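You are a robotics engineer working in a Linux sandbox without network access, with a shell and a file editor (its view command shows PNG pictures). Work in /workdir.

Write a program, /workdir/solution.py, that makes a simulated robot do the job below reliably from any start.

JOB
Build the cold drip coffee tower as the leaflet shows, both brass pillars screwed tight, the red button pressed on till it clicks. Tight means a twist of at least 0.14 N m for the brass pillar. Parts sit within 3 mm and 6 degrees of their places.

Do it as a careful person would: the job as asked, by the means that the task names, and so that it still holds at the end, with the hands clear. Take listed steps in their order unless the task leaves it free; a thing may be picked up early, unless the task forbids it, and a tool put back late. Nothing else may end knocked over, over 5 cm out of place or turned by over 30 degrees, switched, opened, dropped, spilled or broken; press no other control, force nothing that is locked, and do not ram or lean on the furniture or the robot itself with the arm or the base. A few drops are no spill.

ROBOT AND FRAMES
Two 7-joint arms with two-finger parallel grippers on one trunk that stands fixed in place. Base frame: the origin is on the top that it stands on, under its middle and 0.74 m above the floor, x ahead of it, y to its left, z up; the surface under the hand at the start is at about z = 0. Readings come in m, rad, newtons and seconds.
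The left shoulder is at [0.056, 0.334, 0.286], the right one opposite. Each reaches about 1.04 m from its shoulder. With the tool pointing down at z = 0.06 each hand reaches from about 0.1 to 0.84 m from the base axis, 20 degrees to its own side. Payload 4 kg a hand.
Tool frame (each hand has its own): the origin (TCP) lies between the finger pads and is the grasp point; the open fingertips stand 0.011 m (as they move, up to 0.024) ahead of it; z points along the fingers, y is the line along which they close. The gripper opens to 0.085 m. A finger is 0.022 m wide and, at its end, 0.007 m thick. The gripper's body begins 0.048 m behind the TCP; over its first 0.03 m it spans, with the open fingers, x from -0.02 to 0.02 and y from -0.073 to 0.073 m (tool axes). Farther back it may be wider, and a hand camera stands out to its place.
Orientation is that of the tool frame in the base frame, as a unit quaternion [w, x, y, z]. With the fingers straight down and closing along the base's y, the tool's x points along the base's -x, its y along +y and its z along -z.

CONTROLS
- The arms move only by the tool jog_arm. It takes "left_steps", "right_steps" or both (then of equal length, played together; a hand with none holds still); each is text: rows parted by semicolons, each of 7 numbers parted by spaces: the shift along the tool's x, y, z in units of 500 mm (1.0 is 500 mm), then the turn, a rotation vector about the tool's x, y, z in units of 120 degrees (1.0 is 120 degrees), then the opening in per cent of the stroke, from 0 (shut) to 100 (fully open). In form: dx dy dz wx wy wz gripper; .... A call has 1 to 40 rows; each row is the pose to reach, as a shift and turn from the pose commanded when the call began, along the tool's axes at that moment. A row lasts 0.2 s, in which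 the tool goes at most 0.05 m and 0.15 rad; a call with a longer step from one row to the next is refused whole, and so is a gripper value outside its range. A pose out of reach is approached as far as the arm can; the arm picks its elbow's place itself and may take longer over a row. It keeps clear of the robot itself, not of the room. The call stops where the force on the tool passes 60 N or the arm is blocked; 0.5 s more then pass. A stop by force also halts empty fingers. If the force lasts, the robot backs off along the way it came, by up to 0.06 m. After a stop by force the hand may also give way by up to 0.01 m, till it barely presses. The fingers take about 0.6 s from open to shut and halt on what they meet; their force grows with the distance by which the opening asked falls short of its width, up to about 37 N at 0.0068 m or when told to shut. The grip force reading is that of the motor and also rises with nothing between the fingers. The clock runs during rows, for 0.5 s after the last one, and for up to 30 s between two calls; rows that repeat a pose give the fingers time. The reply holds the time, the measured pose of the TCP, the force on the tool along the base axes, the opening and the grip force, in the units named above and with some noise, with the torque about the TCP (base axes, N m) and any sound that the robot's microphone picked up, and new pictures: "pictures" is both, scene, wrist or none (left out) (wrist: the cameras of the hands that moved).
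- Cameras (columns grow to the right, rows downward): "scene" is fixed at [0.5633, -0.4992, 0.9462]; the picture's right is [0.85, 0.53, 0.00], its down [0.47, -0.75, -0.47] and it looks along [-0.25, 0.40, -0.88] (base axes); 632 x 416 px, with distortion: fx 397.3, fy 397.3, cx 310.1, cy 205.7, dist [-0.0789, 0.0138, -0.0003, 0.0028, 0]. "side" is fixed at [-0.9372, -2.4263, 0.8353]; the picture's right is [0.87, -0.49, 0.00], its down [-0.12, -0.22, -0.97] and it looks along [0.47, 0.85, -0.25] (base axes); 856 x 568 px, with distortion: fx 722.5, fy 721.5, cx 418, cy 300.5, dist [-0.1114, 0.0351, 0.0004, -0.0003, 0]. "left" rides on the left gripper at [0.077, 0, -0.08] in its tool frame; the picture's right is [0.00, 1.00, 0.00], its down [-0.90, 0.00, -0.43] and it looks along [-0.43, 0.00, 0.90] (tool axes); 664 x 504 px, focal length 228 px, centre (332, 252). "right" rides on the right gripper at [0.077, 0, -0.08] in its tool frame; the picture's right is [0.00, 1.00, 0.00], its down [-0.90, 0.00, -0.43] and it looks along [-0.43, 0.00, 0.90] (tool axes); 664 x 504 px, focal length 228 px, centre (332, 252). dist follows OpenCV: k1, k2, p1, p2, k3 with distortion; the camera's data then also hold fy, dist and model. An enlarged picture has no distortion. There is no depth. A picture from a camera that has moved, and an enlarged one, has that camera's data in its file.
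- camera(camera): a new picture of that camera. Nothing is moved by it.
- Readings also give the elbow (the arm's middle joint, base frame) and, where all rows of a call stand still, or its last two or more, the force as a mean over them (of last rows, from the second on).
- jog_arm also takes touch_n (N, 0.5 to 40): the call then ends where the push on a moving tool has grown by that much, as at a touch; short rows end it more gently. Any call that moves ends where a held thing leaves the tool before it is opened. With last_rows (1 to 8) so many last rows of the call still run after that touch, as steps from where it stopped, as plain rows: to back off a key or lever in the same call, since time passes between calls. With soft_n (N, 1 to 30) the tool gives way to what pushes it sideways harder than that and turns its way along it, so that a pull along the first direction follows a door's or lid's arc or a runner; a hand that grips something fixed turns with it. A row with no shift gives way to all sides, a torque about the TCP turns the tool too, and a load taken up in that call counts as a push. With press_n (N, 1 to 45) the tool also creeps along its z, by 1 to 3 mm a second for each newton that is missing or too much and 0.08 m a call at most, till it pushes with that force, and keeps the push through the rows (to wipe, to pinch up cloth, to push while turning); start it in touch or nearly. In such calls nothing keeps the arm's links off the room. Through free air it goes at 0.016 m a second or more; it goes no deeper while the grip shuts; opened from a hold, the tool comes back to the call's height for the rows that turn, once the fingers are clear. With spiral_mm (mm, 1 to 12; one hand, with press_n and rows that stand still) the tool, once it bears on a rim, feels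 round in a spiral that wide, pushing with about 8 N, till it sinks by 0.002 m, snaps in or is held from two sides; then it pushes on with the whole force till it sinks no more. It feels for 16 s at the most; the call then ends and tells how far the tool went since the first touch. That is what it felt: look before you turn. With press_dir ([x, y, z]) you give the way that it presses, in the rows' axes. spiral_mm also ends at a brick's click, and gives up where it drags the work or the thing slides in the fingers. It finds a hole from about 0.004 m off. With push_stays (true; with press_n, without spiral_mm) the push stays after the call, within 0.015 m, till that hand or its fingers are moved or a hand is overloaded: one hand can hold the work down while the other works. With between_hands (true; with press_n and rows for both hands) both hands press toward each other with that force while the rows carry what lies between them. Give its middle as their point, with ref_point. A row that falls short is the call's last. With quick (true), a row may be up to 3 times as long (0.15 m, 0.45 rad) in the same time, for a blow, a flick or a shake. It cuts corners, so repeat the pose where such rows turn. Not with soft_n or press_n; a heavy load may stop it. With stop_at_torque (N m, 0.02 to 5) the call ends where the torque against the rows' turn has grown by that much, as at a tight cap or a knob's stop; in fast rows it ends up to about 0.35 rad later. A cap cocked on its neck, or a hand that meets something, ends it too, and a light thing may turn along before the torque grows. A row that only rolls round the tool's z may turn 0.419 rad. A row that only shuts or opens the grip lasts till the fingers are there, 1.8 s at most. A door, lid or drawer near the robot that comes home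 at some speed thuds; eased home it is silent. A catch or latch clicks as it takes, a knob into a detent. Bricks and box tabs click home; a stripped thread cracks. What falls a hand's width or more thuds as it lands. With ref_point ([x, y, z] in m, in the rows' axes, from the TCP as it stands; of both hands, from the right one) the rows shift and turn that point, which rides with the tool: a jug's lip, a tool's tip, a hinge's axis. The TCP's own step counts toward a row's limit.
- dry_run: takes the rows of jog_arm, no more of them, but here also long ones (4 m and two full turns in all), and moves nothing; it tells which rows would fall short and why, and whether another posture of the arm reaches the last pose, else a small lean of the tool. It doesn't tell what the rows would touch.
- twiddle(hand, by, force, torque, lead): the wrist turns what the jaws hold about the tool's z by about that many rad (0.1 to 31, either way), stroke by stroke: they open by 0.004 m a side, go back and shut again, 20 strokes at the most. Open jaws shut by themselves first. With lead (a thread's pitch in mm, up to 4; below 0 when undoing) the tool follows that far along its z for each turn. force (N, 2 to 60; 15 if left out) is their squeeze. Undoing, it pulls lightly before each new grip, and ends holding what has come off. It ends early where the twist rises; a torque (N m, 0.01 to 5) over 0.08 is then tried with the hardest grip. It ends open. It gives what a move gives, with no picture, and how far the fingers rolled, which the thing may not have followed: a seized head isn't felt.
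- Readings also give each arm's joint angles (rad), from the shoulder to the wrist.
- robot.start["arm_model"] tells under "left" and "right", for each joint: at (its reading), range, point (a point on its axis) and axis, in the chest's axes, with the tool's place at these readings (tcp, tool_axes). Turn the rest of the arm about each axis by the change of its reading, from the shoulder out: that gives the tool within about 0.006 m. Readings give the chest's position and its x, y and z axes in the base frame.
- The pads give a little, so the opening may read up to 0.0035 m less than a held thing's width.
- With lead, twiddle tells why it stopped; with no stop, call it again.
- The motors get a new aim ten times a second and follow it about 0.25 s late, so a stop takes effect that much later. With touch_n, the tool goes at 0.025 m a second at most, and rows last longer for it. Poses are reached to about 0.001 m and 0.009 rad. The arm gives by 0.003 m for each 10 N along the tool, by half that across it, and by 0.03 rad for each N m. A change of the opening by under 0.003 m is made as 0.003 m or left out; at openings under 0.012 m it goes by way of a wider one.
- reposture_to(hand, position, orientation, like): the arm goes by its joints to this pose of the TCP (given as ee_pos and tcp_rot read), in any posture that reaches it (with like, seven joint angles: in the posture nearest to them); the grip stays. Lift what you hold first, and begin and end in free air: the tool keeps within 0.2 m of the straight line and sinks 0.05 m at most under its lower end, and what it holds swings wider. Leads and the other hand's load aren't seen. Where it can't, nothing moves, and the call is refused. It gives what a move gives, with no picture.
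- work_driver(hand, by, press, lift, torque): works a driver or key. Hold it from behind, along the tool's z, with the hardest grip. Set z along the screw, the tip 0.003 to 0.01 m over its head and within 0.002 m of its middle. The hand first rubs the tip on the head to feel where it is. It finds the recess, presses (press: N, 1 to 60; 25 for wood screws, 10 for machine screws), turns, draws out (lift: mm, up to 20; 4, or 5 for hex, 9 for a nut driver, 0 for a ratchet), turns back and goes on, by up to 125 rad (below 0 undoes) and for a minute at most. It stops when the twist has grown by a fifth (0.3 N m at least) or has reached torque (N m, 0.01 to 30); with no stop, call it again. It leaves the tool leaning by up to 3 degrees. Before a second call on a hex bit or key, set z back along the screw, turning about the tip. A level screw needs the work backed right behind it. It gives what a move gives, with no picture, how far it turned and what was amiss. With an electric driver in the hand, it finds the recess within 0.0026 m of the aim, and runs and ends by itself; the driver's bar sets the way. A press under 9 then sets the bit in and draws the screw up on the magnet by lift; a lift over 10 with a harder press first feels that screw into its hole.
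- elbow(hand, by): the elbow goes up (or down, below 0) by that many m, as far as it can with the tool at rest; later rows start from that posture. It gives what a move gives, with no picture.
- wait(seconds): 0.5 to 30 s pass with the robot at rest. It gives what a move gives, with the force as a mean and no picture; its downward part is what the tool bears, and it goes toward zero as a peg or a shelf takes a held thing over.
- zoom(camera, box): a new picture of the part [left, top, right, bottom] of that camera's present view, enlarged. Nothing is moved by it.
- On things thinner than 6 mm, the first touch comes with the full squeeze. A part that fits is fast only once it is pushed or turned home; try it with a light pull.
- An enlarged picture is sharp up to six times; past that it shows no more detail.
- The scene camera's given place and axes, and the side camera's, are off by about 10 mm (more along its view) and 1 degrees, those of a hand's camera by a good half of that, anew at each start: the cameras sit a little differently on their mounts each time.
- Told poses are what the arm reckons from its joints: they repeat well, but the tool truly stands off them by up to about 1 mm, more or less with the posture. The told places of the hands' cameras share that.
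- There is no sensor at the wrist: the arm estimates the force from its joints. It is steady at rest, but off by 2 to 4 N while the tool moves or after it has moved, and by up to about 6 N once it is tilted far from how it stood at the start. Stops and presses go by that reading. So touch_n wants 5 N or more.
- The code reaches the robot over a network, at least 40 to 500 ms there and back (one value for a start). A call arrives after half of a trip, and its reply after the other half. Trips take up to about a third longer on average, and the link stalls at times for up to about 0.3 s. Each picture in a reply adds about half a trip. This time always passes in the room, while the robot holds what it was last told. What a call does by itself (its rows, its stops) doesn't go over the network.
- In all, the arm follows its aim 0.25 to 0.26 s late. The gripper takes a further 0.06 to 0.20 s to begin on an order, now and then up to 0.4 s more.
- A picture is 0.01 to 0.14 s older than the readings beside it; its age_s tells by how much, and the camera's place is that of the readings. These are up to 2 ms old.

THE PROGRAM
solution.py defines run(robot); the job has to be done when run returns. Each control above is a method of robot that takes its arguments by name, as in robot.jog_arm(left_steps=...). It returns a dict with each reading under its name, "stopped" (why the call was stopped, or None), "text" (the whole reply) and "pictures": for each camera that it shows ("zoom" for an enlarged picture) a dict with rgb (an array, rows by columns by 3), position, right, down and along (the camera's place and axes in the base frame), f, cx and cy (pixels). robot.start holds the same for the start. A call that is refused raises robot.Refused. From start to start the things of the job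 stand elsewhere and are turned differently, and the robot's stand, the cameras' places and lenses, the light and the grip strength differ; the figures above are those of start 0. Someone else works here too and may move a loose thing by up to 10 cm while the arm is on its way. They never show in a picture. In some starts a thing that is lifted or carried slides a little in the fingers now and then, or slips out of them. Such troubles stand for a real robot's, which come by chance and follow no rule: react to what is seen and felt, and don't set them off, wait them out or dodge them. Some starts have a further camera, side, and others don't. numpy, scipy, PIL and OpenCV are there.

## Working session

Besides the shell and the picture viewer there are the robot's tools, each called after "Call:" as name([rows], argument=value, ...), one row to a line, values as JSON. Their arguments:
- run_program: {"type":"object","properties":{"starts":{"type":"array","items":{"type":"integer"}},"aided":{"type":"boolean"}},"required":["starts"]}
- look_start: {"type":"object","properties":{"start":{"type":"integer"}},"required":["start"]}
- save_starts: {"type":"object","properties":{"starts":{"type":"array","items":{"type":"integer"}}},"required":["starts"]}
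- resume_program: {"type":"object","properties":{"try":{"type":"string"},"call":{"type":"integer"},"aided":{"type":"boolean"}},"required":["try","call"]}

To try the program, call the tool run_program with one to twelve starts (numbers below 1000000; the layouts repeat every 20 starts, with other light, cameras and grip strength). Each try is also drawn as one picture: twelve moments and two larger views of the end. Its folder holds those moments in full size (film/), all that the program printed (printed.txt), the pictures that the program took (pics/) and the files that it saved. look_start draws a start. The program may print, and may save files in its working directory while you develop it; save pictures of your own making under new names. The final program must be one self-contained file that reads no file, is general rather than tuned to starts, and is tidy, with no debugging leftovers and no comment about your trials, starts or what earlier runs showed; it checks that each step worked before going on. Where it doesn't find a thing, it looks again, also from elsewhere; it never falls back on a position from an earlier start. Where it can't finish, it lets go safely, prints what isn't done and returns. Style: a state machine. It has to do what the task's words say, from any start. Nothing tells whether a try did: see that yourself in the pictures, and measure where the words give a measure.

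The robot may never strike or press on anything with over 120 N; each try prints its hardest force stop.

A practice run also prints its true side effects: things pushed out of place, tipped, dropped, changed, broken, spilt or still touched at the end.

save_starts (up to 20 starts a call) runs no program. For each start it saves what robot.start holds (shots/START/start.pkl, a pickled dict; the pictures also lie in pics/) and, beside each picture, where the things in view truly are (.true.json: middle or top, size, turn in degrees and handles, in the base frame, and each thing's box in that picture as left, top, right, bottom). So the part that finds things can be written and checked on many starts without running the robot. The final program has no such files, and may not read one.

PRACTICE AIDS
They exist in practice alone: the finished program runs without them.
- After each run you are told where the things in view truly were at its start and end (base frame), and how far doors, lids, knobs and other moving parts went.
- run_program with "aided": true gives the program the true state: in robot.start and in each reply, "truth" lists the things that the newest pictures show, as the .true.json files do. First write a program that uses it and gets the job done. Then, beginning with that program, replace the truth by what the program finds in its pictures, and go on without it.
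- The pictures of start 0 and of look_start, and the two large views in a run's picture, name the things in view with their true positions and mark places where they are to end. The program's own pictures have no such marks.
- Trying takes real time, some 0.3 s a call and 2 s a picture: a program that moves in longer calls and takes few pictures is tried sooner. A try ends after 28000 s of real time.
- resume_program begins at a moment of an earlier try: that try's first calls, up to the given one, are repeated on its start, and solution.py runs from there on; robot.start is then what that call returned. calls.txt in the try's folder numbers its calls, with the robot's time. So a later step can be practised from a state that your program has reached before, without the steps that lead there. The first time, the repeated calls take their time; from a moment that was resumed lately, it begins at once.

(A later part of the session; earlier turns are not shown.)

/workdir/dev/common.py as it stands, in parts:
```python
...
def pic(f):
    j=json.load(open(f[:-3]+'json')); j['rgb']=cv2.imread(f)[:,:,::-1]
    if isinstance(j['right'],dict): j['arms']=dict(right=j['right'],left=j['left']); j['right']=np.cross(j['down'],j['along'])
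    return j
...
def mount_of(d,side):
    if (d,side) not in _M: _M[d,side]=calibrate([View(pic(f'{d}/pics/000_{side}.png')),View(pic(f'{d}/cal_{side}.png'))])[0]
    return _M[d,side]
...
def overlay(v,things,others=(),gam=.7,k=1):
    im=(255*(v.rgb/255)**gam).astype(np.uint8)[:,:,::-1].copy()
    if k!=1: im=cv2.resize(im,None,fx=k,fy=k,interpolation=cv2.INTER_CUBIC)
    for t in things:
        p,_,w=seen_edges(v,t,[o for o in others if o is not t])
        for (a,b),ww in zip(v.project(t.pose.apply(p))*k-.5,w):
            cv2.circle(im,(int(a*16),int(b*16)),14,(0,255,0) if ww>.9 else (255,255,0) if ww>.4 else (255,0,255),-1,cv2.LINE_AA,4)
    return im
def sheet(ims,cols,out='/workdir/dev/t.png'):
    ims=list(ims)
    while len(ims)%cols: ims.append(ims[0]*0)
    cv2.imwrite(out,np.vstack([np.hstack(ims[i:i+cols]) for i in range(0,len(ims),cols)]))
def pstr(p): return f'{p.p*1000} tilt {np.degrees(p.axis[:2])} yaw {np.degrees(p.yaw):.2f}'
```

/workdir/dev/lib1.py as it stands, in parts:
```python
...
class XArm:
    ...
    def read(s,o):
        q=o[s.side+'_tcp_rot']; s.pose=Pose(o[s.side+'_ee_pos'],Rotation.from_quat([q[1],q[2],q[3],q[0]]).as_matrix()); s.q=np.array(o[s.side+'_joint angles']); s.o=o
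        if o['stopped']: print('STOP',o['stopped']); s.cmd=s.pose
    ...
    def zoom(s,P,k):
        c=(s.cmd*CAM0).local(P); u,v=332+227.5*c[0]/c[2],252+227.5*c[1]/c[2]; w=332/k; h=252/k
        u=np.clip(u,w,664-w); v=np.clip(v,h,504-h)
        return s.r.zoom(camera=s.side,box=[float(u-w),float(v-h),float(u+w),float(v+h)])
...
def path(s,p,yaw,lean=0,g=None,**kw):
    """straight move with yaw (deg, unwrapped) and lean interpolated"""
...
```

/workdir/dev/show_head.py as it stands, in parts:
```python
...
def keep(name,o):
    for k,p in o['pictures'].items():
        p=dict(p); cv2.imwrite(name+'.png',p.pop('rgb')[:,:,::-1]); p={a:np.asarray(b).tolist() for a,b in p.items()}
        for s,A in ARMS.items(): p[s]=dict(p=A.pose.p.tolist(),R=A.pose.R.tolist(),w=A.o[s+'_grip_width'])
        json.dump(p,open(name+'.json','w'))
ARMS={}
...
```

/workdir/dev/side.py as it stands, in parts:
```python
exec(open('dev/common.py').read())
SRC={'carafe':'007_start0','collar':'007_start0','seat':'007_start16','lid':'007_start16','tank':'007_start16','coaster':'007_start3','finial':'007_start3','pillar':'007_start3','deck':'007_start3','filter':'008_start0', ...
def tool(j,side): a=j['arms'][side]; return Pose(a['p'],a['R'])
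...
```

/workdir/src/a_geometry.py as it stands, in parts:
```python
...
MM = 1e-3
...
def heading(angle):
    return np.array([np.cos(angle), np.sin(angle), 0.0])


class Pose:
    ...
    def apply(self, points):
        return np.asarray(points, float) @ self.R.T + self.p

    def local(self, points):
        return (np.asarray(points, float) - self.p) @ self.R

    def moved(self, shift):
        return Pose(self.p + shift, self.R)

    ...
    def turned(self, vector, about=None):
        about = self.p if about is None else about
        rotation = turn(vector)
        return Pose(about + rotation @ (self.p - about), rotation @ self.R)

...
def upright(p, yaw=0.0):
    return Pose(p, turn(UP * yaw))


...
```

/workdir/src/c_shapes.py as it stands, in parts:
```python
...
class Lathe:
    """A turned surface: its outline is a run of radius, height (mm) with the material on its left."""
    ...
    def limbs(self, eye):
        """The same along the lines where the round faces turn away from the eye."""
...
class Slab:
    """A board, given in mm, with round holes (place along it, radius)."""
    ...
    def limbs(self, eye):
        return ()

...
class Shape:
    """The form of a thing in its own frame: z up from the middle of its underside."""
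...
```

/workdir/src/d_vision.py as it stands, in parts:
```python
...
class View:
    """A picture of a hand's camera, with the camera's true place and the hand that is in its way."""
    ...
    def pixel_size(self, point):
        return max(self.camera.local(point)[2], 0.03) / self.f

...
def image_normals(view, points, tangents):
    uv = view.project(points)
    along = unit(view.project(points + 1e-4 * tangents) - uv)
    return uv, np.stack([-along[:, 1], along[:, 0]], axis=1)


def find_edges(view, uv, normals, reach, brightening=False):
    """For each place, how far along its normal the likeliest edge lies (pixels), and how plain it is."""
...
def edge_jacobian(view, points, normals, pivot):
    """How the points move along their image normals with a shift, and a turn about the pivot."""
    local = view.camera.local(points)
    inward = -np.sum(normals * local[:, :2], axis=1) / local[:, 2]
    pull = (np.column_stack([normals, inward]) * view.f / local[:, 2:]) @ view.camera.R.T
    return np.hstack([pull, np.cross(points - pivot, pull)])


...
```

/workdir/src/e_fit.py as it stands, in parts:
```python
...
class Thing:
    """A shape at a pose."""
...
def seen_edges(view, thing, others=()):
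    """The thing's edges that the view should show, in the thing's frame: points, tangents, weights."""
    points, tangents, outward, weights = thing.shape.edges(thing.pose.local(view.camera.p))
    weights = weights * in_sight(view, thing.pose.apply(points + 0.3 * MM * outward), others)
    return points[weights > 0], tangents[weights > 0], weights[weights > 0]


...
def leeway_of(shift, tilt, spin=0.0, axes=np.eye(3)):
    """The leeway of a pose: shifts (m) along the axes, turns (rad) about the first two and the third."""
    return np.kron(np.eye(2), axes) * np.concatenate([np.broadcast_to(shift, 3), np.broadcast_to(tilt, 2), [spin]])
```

View /workdir/dev/t.png

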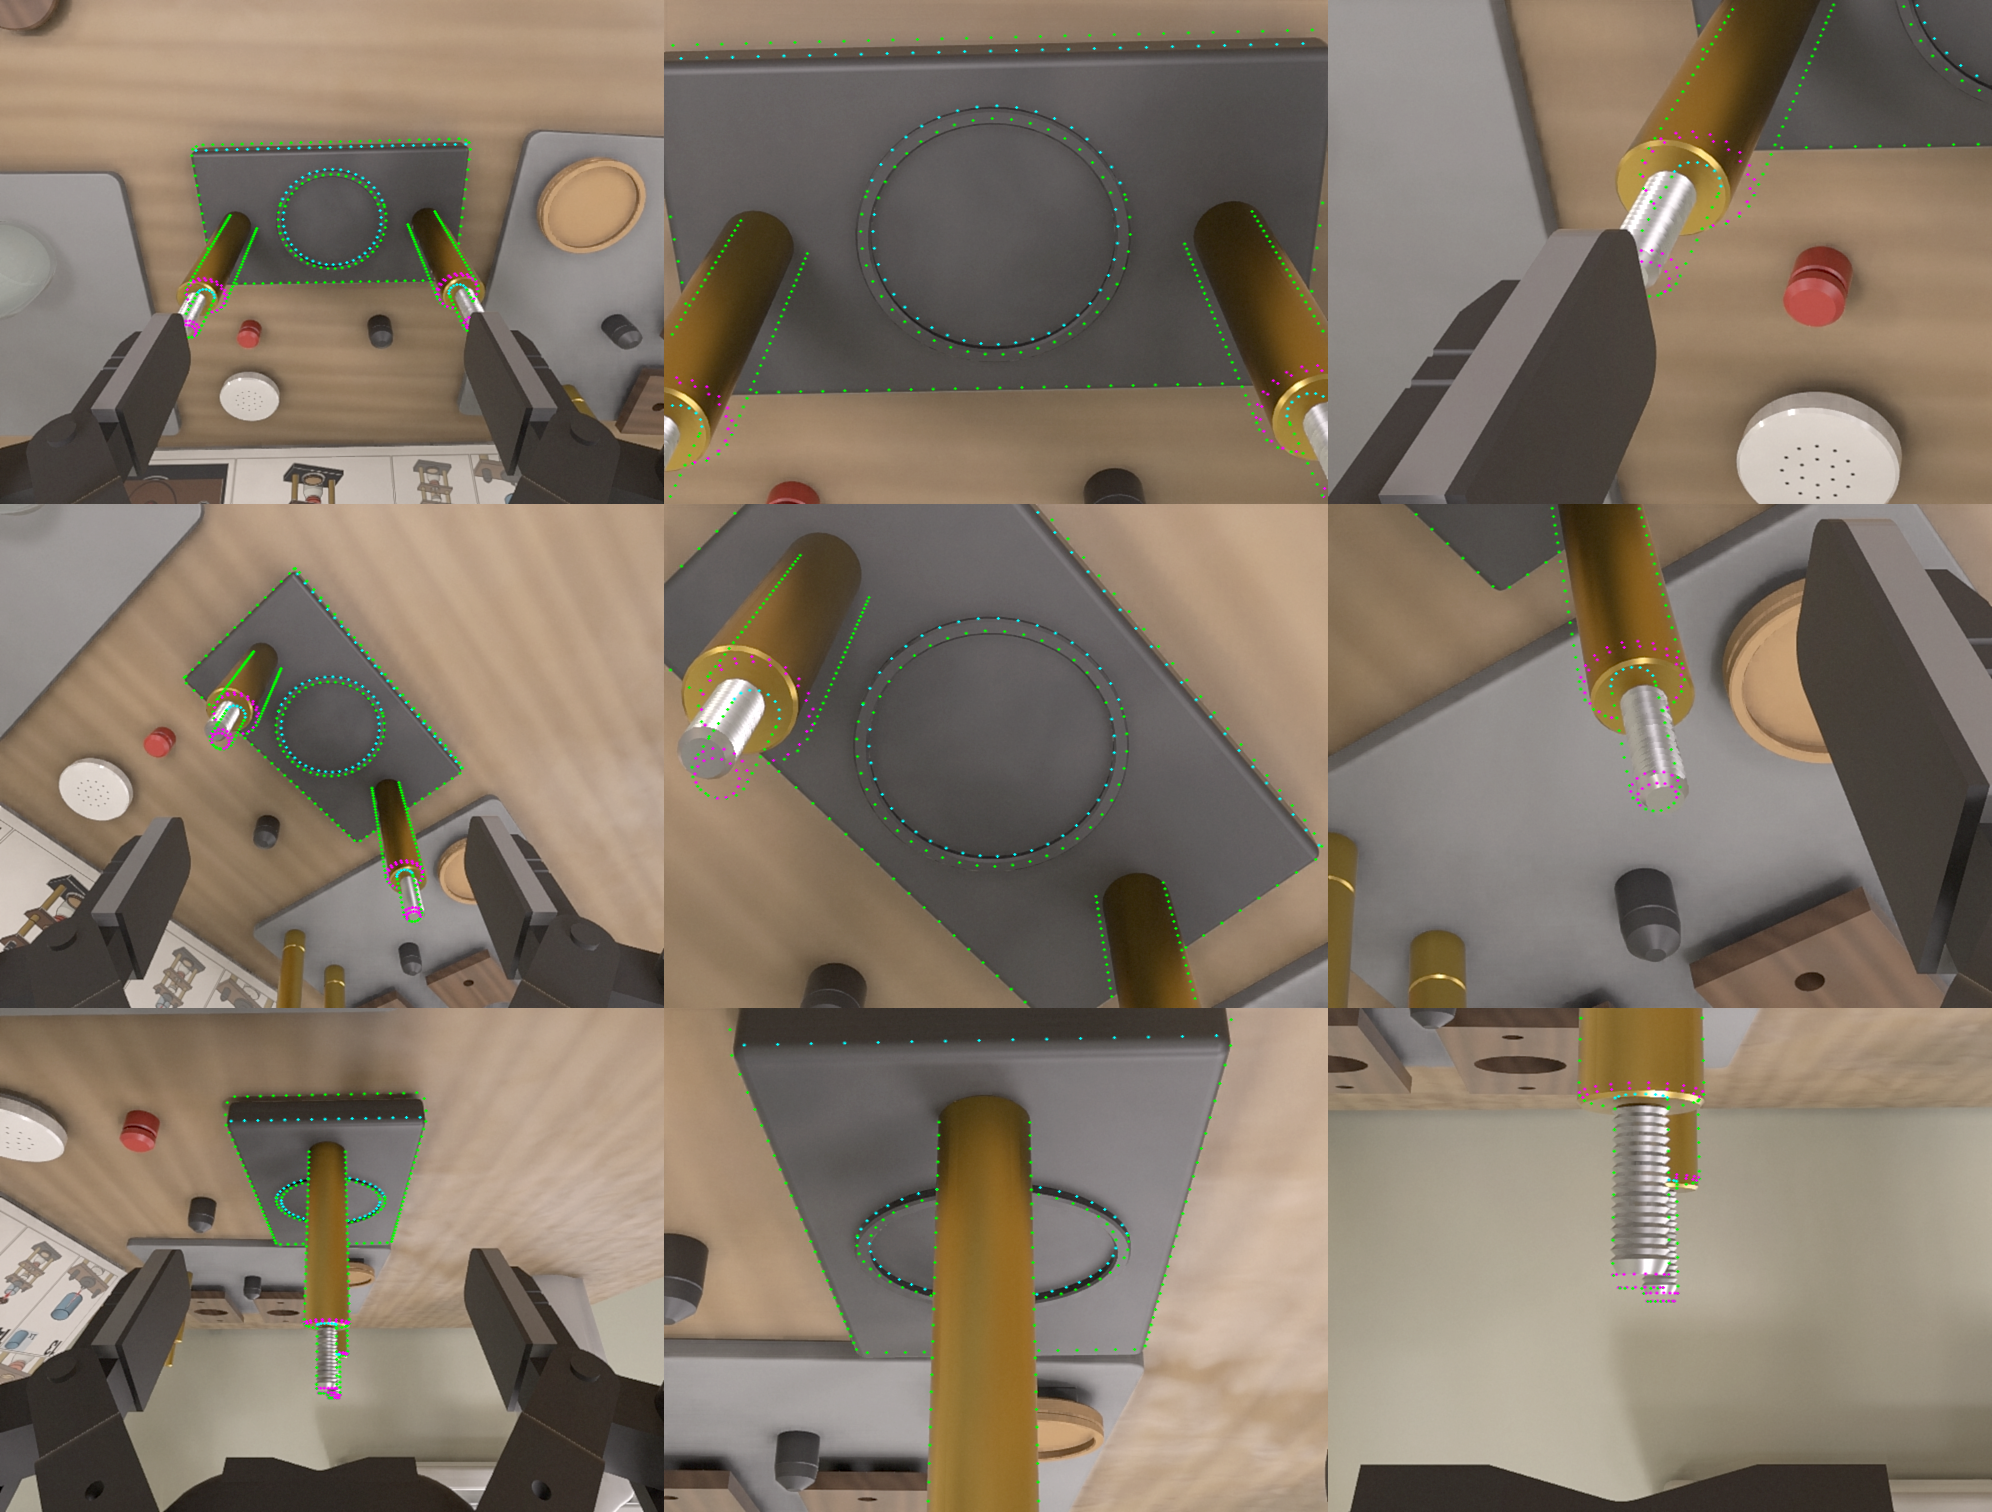

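```bash
cd /workdir; cat > dev/dims.py <<'EOF'
exec(open('dev/common.py').read())
def allrows(sh,eye): return np.concatenate([sh.creases]+[r for b in sh.bodies for r in b.limbs(eye)])
def refine(build,par,groups,widths=(2,1.5,1,.7,.5,.4,.3,.3,.25,.25),sig=None,verbose=True):
    """groups: list of [pose, views, leeway, others]; par: dict name->value (all free); returns par"""
    names=list(par); x=np.array([par[n] for n in names],float); x0=x.copy(); sg=np.array([(sig or {}).get(n,1.) for n in names])
    P0=[g[0] for g in groups]; mv=[np.zeros(g[2].shape[1]) for g in groups]
    for w in widths:
        mk=lambda x: build(**dict(zip(names,x)))
        sh=mk(x); shs=[mk(x+1e-4*e) for e in np.eye(len(x))]; SHAPES['_']=sh
        n=len(x)+sum(len(m) for m in mv); rowsJ=[];rowsF=[];rowsW=[];rowsS=[]; o=len(x)
        for g,m in zip(groups,mv):
            pose=g[0]
            for v in g[1]:
                eye=pose.local(v.camera.p); R=allrows(sh,eye)
                p,t,wt=seen_edges(v,Thing('_',pose),g[3] if len(g)>3 else ())
                if len(p)<4: continue
                from scipy.spatial import cKDTree
                idx=cKDTree(R[:,0]).query(p)[1]
                D=[]
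                for s in shs:
                    Q=allrows(s,eye); D.append((Q[idx,0]-p)/1e-4 if len(Q)==len(R) else p*0)
                pw=pose.apply(p); uv,nm=image_normals(v,pw,t@pose.R.T); px=v.pixel_size(pw.mean(0)); span=max(w*MM/px,1.3)
                f,pl=find_edges(v,uv,nm,span); J6=edge_jacobian(v,pw,nm,pose.p)
                J=np.zeros((len(p),n)); J[:,o:o+len(m)]=J6@g[2]
                for k,d in enumerate(D): J[:,k]=np.sum(J6[:,:3]*(d@pose.R.T),1)
                rowsJ.append(J);rowsF.append(f);rowsW.append(wt*pl/np.hypot(.4*span,.1*MM/px)**2);rowsS.append(np.full(len(f),span))
            o+=len(m)
        J,F,W,S=map(np.concatenate,(rowsJ,rowsF,rowsW,rowsS)); pr=np.r_[1/sg**2,np.ones(n-len(x))]; cur=np.concatenate([x-x0]+mv); st=np.zeros(n)
        for _ in range(4):
            T=W/(1+((F-J@st)/(.4*S))**2); A=J.T@(J*T[:,None])+np.diag(pr); st=np.linalg.solve(A,J.T@(T*F)-pr*cur)
        x=x+st[:len(x)]; o=len(x)
        for i,g in enumerate(groups):
            mv[i]=mv[i]+st[o:o+len(mv[i])]; o+=len(mv[i]); c=g[2]@mv[i]; g[0]=P0[i].turned(c[3:]).moved(c[:3])
    sd=np.sqrt(np.diag(np.linalg.inv(A)))[:len(x)]
    if verbose: print('  '.join(f'{n}={v:.2f}({s:.2f})' for n,v,s in zip(names,x,sd)))
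    SHAPES['_']=mk(x); return dict(zip(names,x))
EOF
cat > dev/t_base.py <<'EOF'
exec(open('dev/dims.py').read())
def build(L,W,H,ro,ri,rh,S,r,h,c,rs,top,tc,tr):
    return Shape(Slab(L,W,H),Lathe(ro+1,H,ro,H,ro,H+rh,ri,H+rh,ri,H,ri-1,H),*[Lathe(r+1,H,r,H,r,h-c,r-c,h,rs,h,rs,top-tc,tr,top,0,top,at=x) for x in(-S,S)])
G=[];VV=[]
for d,c,yaw in(('runs/009_start0',[.298,.060,0],-89),('runs/009_start2',[.189,.051,0],1.5)):
    m=mount_of(d,'right')
    V={f[-6:-4]:View(pic(f),m) for f in sorted(glob.glob(d+'/right[0-5]?.png'))}; VV.append(V)
    for i in '012345': G.append([upright(c,np.radians(yaw)),[V[i+k] for k in 'ars'],leeway_of([.001,.001,.001],.002,.01)])
par=dict(L=159,W=89,H=14,ro=33,ri=30,rh=3,S=58,r=9,h=97,c=.6,rs=3.8,top=121,tc=1.5,tr=3)
p=refine(build,par,G,sig=dict(top=.05,L=.3,W=.3,c=.1,tc=.2))
for g in G: print(pstr(g[0]))
sheet([overlay(VV[0][k],[Thing('_',G[int(k[0])][0])]) for k in('0r','0s','1r','1s','4r','4s')],3)
EOF
python3 dev/t_base.py
```

```text
L=159.00(0.30)  W=88.70(0.03)  H=16.64(0.05)  ro=32.26(0.01)  ri=30.13(0.01)  rh=0.03(0.04)  S=58.44(0.02)  r=8.95(0.00)  h=98.91(0.05)  c=-0.04(0.01)  rs=4.04(0.01)  top=120.93(0.04)  tc=1.70(0.03)  tr=3.01(0.02)
[299.426  59.62   -0.885] tilt [-0.13   0.044] yaw -89.14
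[298.557  60.659  -1.151] tilt [0.005 0.045] yaw -89.17
[298.644  58.68   -0.924] tilt [-0.022  0.088] yaw -89.03
[297.705  60.789  -0.831] tilt [-0.023 -0.038] yaw -89.10
[297.877  61.207   0.042] tilt [0.125 0.037] yaw -89.12
[298.627  62.227  -0.744] tilt [ 0.01  -0.078] yaw -89.14
[190.055  51.457   0.361] tilt [ 0.016 -0.308] yaw 1.46
[189.964  52.035   0.325] tilt [ 0.012 -0.192] yaw 1.57
[190.514  50.744   0.156] tilt [-0.078 -0.344] yaw 1.37
[189.21   52.287   0.051] tilt [-0.139 -0.261] yaw 1.42
[188.994  51.655  -0.46 ] tilt [-0.148  0.171] yaw 1.40
[189.004  50.368  -0.701] tilt [-0.082 -0.03 ] yaw 2.43
```

View /workdir/dev/t.png

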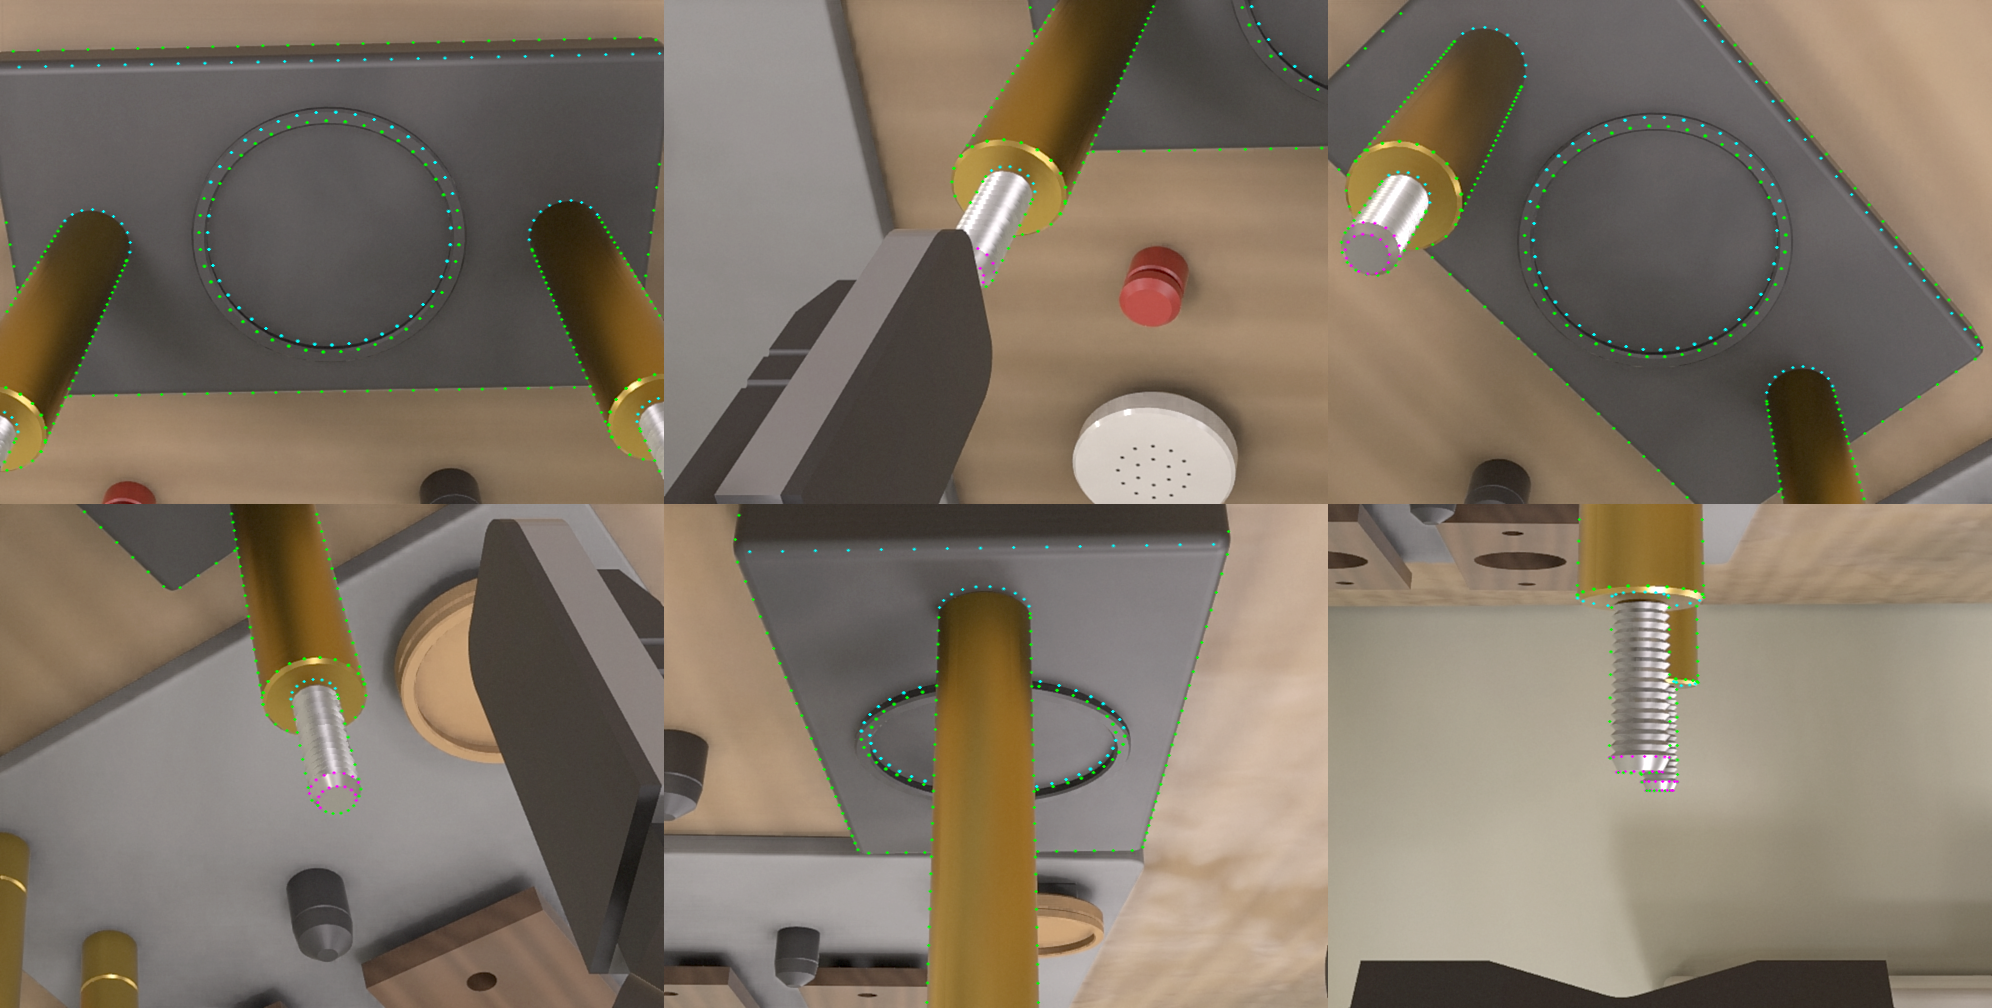

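```bash
cd /workdir; cat > dev/ex_base.py <<'EOF'
def run(robot):
    R=XArm(robot,'right'); L=XArm(robot,'left'); ARMS.update(right=R,left=L)
    for A in (R,L): keep('cal_'+A.side,robot.zoom(camera=A.side,box=[166,252,498,504]))
    T=[t for t in robot.start['truth'] if 'base' in t['name']][0]
    c=np.array(T['centre']); c[2]=0
    L.path([.36,.40,.33],20)
    for A,sg in ((R,1),(L,-1)):
        for i,(yaw,lean,h) in enumerate([(0,0,.17),(-45,0,.17),(45,0,.17),(90,0,.17),(135,0,.17),(180,0,.17),(45,0,.25),(45,-25,.19),(45,25,.19)]):
            p=c+[0,0,h]-heading(np.radians(yaw*sg))*(.07*lean/25)
            if i==0: A.path([p[0],p[1],.30],yaw*sg,lean)
            if i==5: continue
            A.path(p,yaw*sg,lean)
            keep(f'{A.side}{i}a',A.zoom(c+[0,0,.05],1.8 if h<.2 else 2.5))
        if A is R: R.path([.36,-.36,.33],-20,0)
EOF
cat src/a_geometry.py src/b_chain.py dev/lib1.py dev/show_head.py dev/ex_base.py > solution.py
```

```text
(no output)
```

Call:
run_program(starts=[23,25,27], aided=true)

```text
start 23: the program ran to its end; ended at 42 s after 38 calls; force stops 0; side effects: none; picture: runs/010_start23/film.png
truly, at the start (base frame, m): drip tower base middle [0.29, 0.065, 0.061], turned -31.0 degrees; cork coaster middle [0.31, 0.21, 0.021], turned -90.0 degrees; glass carafe middle [0.258, -0.245, 0.034], turned 170.0 degrees; carafe collar middle [0.399, -0.098, 0.015], turned 39.0 degrees; walnut deck middle [0.375, 0.37, 0.02], turned -90.0 degrees; walnut deck middle [0.465, 0.37, 0.02], turned -90.0 degrees; pillar finial middle [0.395, 0.25, 0.019], turned -90.0 degrees; pillar finial middle [0.123, 0.171, 0.011], turned -97.0 degrees; amber coffee chamber middle [0.479, -0.308, 0.034], turned -156.0 degrees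; stem filter middle [0.395, -0.187, 0.03], turned -90.0 degrees; drip spreader middle [0.458, 0.106, 0.007], turned 88.0 degrees; drip valve seat middle [0.216, -0.079, 0.02], turned 119.0 degrees; valve rod middle [0.415, -0.337, 0.05], turned -90.0 degrees; blue water tank middle [0.305, -0.37, 0.029], turned 114.0 degrees; tank lid middle [0.586, -0.224, 0.01], turned 59.0 degrees; brass pillar middle [0.47, 0.25, 0.051], turned -90.0 degrees
truly, at the end (base frame, m): drip tower base middle [0.29, 0.065, 0.061], turned -31.0 degrees; cork coaster middle [0.31, 0.21, 0.021], turned -90.0 degrees; glass carafe middle [0.258, -0.245, 0.034], turned 170.0 degrees; carafe collar middle [0.399, -0.098, 0.015], turned 39.0 degrees; walnut deck middle [0.375, 0.37, 0.02], turned -90.0 degrees; walnut deck middle [0.465, 0.37, 0.02], turned -90.0 degrees; pillar finial middle [0.395, 0.25, 0.019], turned -90.0 degrees; pillar finial middle [0.123, 0.171, 0.011], turned -97.0 degrees; amber coffee chamber middle [0.479, -0.308, 0.034], turned -156.0 degrees; stem filter middle [0.395, -0.187, 0.03], turned -90.0 degrees; drip spreader middle [0.458, 0.106, 0.007], turned 88.0 degrees; drip valve seat middle [0.216, -0.079, 0.02], turned 119.0 degrees; valve rod middle [0.415, -0.337, 0.05], turned -90.0 degrees; blue water tank middle [0.305, -0.37, 0.029], turned 114.0 degrees; tank lid middle [0.586, -0.224, 0.01], turned 59.0 degrees; brass pillar middle [0.47, 0.25, 0.051], turned -90.0 degrees

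start 25: the program ran to its end; ended at 45 s after 38 calls; force stops 0; side effects: none; picture: runs/010_start25/film.png
truly, at the start (base frame, m): drip tower base middle [0.29, 0.088, 0.061], turned -15.0 degrees; cork coaster middle [0.31, 0.21, 0.021], turned -90.0 degrees; glass carafe middle [0.272, -0.056, 0.033], turned 63.0 degrees; carafe collar middle [0.356, -0.02, 0.007], turned -60.0 degrees; walnut deck middle [0.375, 0.37, 0.02], turned -90.0 degrees; walnut deck middle [0.465, 0.37, 0.02], turned -90.0 degrees; pillar finial middle [0.4, 0.26, 0.019], turned 5.0 degrees; pillar finial middle [0.486, 0.104, 0.011], turned -58.0 degrees; amber coffee chamber middle [0.245, -0.405, 0.026], turned -89.0 degrees; stem filter middle [0.404, -0.231, 0.03], turned 85.0 degrees; drip spreader middle [0.479, -0.347, 0.015], turned -104.0 degrees; drip valve seat middle [0.195, -0.156, 0.02], turned 115.0 degrees; valve rod middle [0.415, -0.337, 0.05], turned -90.0 degrees; blue water tank middle [0.342, -0.313, 0.031], turned -113.0 degrees; tank lid middle [0.454, -0.006, 0.01], turned -130.0 degrees; brass pillar middle [0.47, 0.25, 0.051], turned -90.0 degrees
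truly, at the end (base frame, m): drip tower base middle [0.29, 0.088, 0.061], turned -15.0 degrees; cork coaster middle [0.31, 0.21, 0.021], turned -90.0 degrees; glass carafe middle [0.272, -0.056, 0.033], turned 63.0 degrees; carafe collar middle [0.356, -0.02, 0.007], turned -60.0 degrees; walnut deck middle [0.375, 0.37, 0.02], turned -90.0 degrees; walnut deck middle [0.465, 0.37, 0.02], turned -90.0 degrees; pillar finial middle [0.4, 0.26, 0.019], turned 5.0 degrees; pillar finial middle [0.486, 0.104, 0.011], turned -58.0 degrees; amber coffee chamber middle [0.245, -0.405, 0.026], turned -89.0 degrees; stem filter middle [0.404, -0.231, 0.03], turned 85.0 degrees; drip spreader middle [0.479, -0.347, 0.015], turned -104.0 degrees; drip valve seat middle [0.195, -0.156, 0.02], turned 115.0 degrees; valve rod middle [0.415, -0.337, 0.05], turned -90.0 degrees; blue water tank middle [0.342, -0.313, 0.031], turned -113.0 degrees; tank lid middle [0.454, -0.006, 0.01], turned -130.0 degrees; brass pillar middle [0.47, 0.25, 0.051], turned -90.0 degrees

start 27: the program ran to its end; ended at 56 s after 38 calls; force stops 0; side effects: none; picture: runs/010_start27/film.png
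truly, at the start (base frame, m): drip tower base middle [0.317, 0.058, 0.061], turned -96.0 degrees; cork coaster middle [0.289, 0.213, 0.021], turned -92.0 degrees; glass carafe middle [0.395, -0.082, 0.036], turned -166.0 degrees; carafe collar middle [0.47, -0.32, 0.015], turned -14.0 degrees; walnut deck middle [0.36, 0.37, 0.02], turned -92.0 degrees; walnut deck middle [0.45, 0.367, 0.02], turned -92.0 degrees; pillar finial middle [0.375, 0.25, 0.019], turned -92.0 degrees; pillar finial middle [0.234, 0.016, 0.011], turned -157.0 degrees; amber coffee chamber middle [0.455, -0.243, 0.034], turned -13.0 degrees; stem filter middle [0.378, -0.23, 0.03], turned -151.0 degrees; drip spreader middle [0.472, -0.11, 0.015], turned -90.0 degrees; drip valve seat middle [0.581, -0.291, 0.02], turned -27.0 degrees; valve rod middle [0.415, -0.337, 0.05], turned -90.0 degrees; blue water tank middle [0.194, -0.246, 0.023], turned 173.0 degrees; tank lid middle [0.395, -0.47, 0.01], turned 89.0 degrees; brass pillar middle [0.45, 0.247, 0.051], turned -92.0 degrees
truly, at the end (base frame, m): drip tower base middle [0.317, 0.058, 0.061], turned -96.0 degrees; cork coaster middle [0.289, 0.213, 0.021], turned -92.0 degrees; glass carafe middle [0.395, -0.082, 0.036], turned -166.0 degrees; carafe collar middle [0.47, -0.32, 0.015], turned -14.0 degrees; walnut deck middle [0.36, 0.37, 0.02], turned -92.0 degrees; walnut deck middle [0.45, 0.367, 0.02], turned -92.0 degrees; pillar finial middle [0.375, 0.25, 0.019], turned -92.0 degrees; pillar finial middle [0.234, 0.016, 0.011], turned -157.0 degrees; amber coffee chamber middle [0.455, -0.243, 0.034], turned -13.0 degrees; stem filter middle [0.378, -0.23, 0.03], turned -151.0 degrees; drip spreader middle [0.472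, -0.11, 0.015], turned -90.0 degrees; drip valve seat middle [0.581, -0.291, 0.02], turned -27.0 degrees; valve rod middle [0.415, -0.337, 0.05], turned -90.0 degrees; blue water tank middle [0.194, -0.246, 0.023], turned 173.0 degrees; tank lid middle [0.395, -0.47, 0.01], turned 89.0 degrees; brass pillar middle [0.45, 0.247, 0.051], turned -92.0 degrees
```

```bash
cd /workdir; cat > dev/t_base.py <<'EOF'
exec(open('dev/dims.py').read())
def build(L,W,H,ro,ri,rh,S,r,h,c,rs,top,tc,tr):
    return Shape(Slab(L,W,H),Lathe(ro+1,H,ro,H,ro,H+rh,ri,H+rh,ri,H,ri-1,H),*[Lathe(r+1,H,r,H,r,h-c,r-c,h,rs,h,rs,top-tc,tr,top,0,top,at=x) for x in(-S,S)])
G=[];VV=[];K=[]
for d,c,yaw in(('runs/009_start0',[.2985,.060,0],-89),('runs/009_start2',[.189,.051,0],1.5)):
    m=mount_of(d,'right')
    V={f[-6:-4]:View(pic(f),m) for f in sorted(glob.glob(d+'/right[0-5]?.png'))}; VV.append(V)
    for i in '01234': G.append([upright(c,np.radians(yaw)),[V[i+k] for k in 'ars'],leeway_of([.003,.003,.003],.01,.01)]); K.append((d,'right',i,c))
for d,c,yaw in(('runs/010_start23',[.29,.065,0],-31),('runs/010_start25',[.29,.088,0],-15),('runs/010_start27',[.317,.058,0],-96)):
  for s in('right','left'):
    m=mount_of(d,s)
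    for i in '01234678': G.append([upright(c,np.radians(yaw)),[View(pic(f'{d}/{s}{i}a.png'),m)],leeway_of([.003,.003,.003],.01,.01)]); K.append((d,s,i,c))
par=dict(L=159,W=89,H=15,ro=34,ri=30.7,rh=2,S=58.3,r=9,h=99,c=.5,rs=3.8,top=121,tc=1.5,tr=3)
SHAPES['_']=build(**par)
for g in G: g[0]=fit(Thing('_',g[0]),g[1],leeway_of([.003,.003,.001],.003,.01))
p=refine(build,par,G,widths=(.8,.6,.5,.4,.3,.3,.25),sig=dict(top=.02,L=.3,W=.3,c=.01,tc=.2,rh=.3))
for g,k in zip(G,K): print(k[0][-7:],k[1],k[2],pstr(g[0]))
pickle.dump([(k,g[0].p,g[0].R,g[1][0].tool.p,g[1][0].tool.R) for g,k in zip(G,K)],open('dev/he.pkl','wb'))
sheet([overlay(VV[0][k],[Thing('_',G[int(k[0])][0])]) for k in('0r','1r','4r')]+[overlay(G[i][1][0],[Thing('_',G[i][0])]) for i in(12,30,50)],3)
EOF
python3 dev/t_base.py
```

```text
L=159.00(0.30)  W=89.66(0.02)  H=15.00(1.00)  ro=34.29(0.01)  ri=30.85(0.01)  rh=2.24(0.03)  S=58.76(0.01)  r=8.90(0.00)  h=99.40(0.02)  c=0.50(0.01)  rs=4.04(0.00)  top=120.89(0.02)  tc=2.02(0.03)  tr=2.97(0.01)
_start0 right 0 [300.065  59.666  -1.615] tilt [-0.07  -0.011] yaw -89.13
_start0 right 1 [299.23   61.358  -1.819] tilt [-0.073 -0.083] yaw -89.08
_start0 right 2 [299.209  57.987  -1.585] tilt [-0.095  0.192] yaw -89.11
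_start0 right 3 [297.551  61.142  -0.057] tilt [ 0.07  -0.086] yaw -89.12
_start0 right 4 [298.205  61.648  -0.051] tilt [-0.076 -0.085] yaw -89.20
_start2 right 0 [190.575  51.472   0.932] tilt [-0.125 -0.321] yaw 1.46
_start2 right 1 [190.679  52.947  -0.35 ] tilt [-0.186 -0.338] yaw 1.37
_start2 right 2 [191.154  50.155  -0.297] tilt [-0.227 -0.271] yaw 1.47
_start2 right 3 [189.198  53.027  -0.467] tilt [-0.143 -0.336] yaw 1.45
_start2 right 4 [189.041  53.336  -0.804] tilt [-0.212 -0.207] yaw 1.27
start23 right 0 [290.726  65.087  -0.93 ] tilt [-0.098 -0.07 ] yaw -31.29
start23 right 1 [290.419  64.215  -0.782] tilt [ 0.027 -0.055] yaw -31.37
start23 right 2 [289.715  66.426  -1.694] tilt [ 0.274 -0.373] yaw -31.34
start23 right 3 [288.758  66.374  -1.235] tilt [ 0.142 -0.221] yaw -31.34
start23 right 4 [287.877  65.193  -0.973] tilt [ 0.3   -0.098] yaw -31.12
start23 right 6 [289.744  65.332  -2.428] tilt [-0.018 -0.093] yaw -31.19
start23 right 7 [288.886  64.351  -2.904] tilt [-0.2    0.482] yaw -31.24
start23 right 8 [292.324  66.174  -2.754] tilt [-0.051 -0.113] yaw -31.82
start23 left 0 [290.244  66.097  -1.049] tilt [-0.11   0.069] yaw -31.16
start23 left 1 [289.851  67.848  -1.943] tilt [ 0.109 -0.29 ] yaw -31.27
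start23 left 2 [289.988  64.919  -0.879] tilt [-0.005  0.151] yaw -31.28
start23 left 3 [288.964  64.471  -0.928] tilt [-0.22   0.021] yaw -31.26
start23 left 4 [288.026  64.897  -1.199] tilt [-0.035  0.231] yaw -31.17
start23 left 6 [289.971  65.001  -0.877] tilt [0.002 0.219] yaw -31.29
start23 left 7 [289.32   66.071   1.725] tilt [-0.495  0.305] yaw -31.25
start23 left 8 [291.017  64.374  -1.162] tilt [0.049 0.012] yaw -31.20
start25 right 0 [292.164  88.78   -1.337] tilt [-0.217 -0.124] yaw -15.06
start25 right 1 [291.575  87.18   -1.077] tilt [-0.161  0.251] yaw -15.02
start25 right 2 [291.62   90.054  -1.656] tilt [-0.144 -0.156] yaw -15.09
start25 right 3 [290.537  90.19   -1.297] tilt [-0.29  -0.226] yaw -14.96
start25 right 4 [289.833  89.815  -0.426] tilt [-0.075 -0.165] yaw -15.08
start25 right 6 [291.915  89.315  -0.958] tilt [-0.171  0.018] yaw -14.86
start25 right 7 [290.729  88.584   1.266] tilt [-0.51   0.032] yaw -14.91
start25 right 8 [293.351  90.773  -1.126] tilt [-0.24  -0.031] yaw -15.19
start25 left 0 [292.369  87.564   0.787] tilt [-0.095  0.087] yaw -14.77
start25 left 1 [292.404  89.182  -1.475] tilt [-0.122 -0.166] yaw -14.96
start25 left 2 [292.546  86.332  -1.22 ] tilt [-0.14   0.233] yaw -14.85
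start25 left 3 [291.559  86.38   -1.151] tilt [-0.196  0.103] yaw -14.90
start25 left 4 [290.689  85.967  -1.364] tilt [-0.171  0.305] yaw -14.99
start25 left 6 [292.369  87.102   0.22 ] tilt [-0.108  0.048] yaw -15.04
start25 left 7 [291.814  87.605   1.852] tilt [-0.589  0.159] yaw -14.97
start25 left 8 [290.73   87.662   0.764] tilt [0.625 0.018] yaw -15.23
start27 right 0 [317.655  56.654  -1.328] tilt [-0.054  0.052] yaw -95.70
start27 right 1 [316.945  55.62   -0.628] tilt [0.067 0.107] yaw -95.59
start27 right 2 [316.505  57.609  -0.3  ] tilt [ 0.208 -0.073] yaw -95.81
start27 right 3 [316.181  57.666   0.1  ] tilt [ 0.199 -0.014] yaw -95.61
start27 right 4 [315.691  57.911  -0.581] tilt [ 0.25  -0.075] yaw -95.59
start27 right 6 [317.35   57.184  -1.446] tilt [-0.085 -0.094] yaw -95.76
start27 right 7 [316.067  57.231  -1.195] tilt [-0.001 -0.177] yaw -95.58
start27 right 8 [319.153  57.854  -1.501] tilt [ 0.038 -0.263] yaw -95.19
start27 left 0 [317.361  58.144  -1.317] tilt [ 0.021 -0.023] yaw -95.63
start27 left 1 [316.79   59.444  -1.272] tilt [ 0.055 -0.199] yaw -95.64
start27 left 2 [316.783  57.071  -1.407] tilt [0.04  0.092] yaw -95.62
start27 left 3 [315.394  57.015   0.311] tilt [0.176 0.052] yaw -95.64
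start27 left 4 [314.937  57.144  -0.206] tilt [0.177 0.082] yaw -95.70
start27 left 6 [317.191  57.417  -1.924] tilt [-0.102  0.139] yaw -95.62
start27 left 7 [316.244  57.991   1.32 ] tilt [-0.251 -0.128] yaw -95.75
start27 left 8 [318.97   55.794  -1.69 ] tilt [-0.068  0.302] yaw -96.13
```

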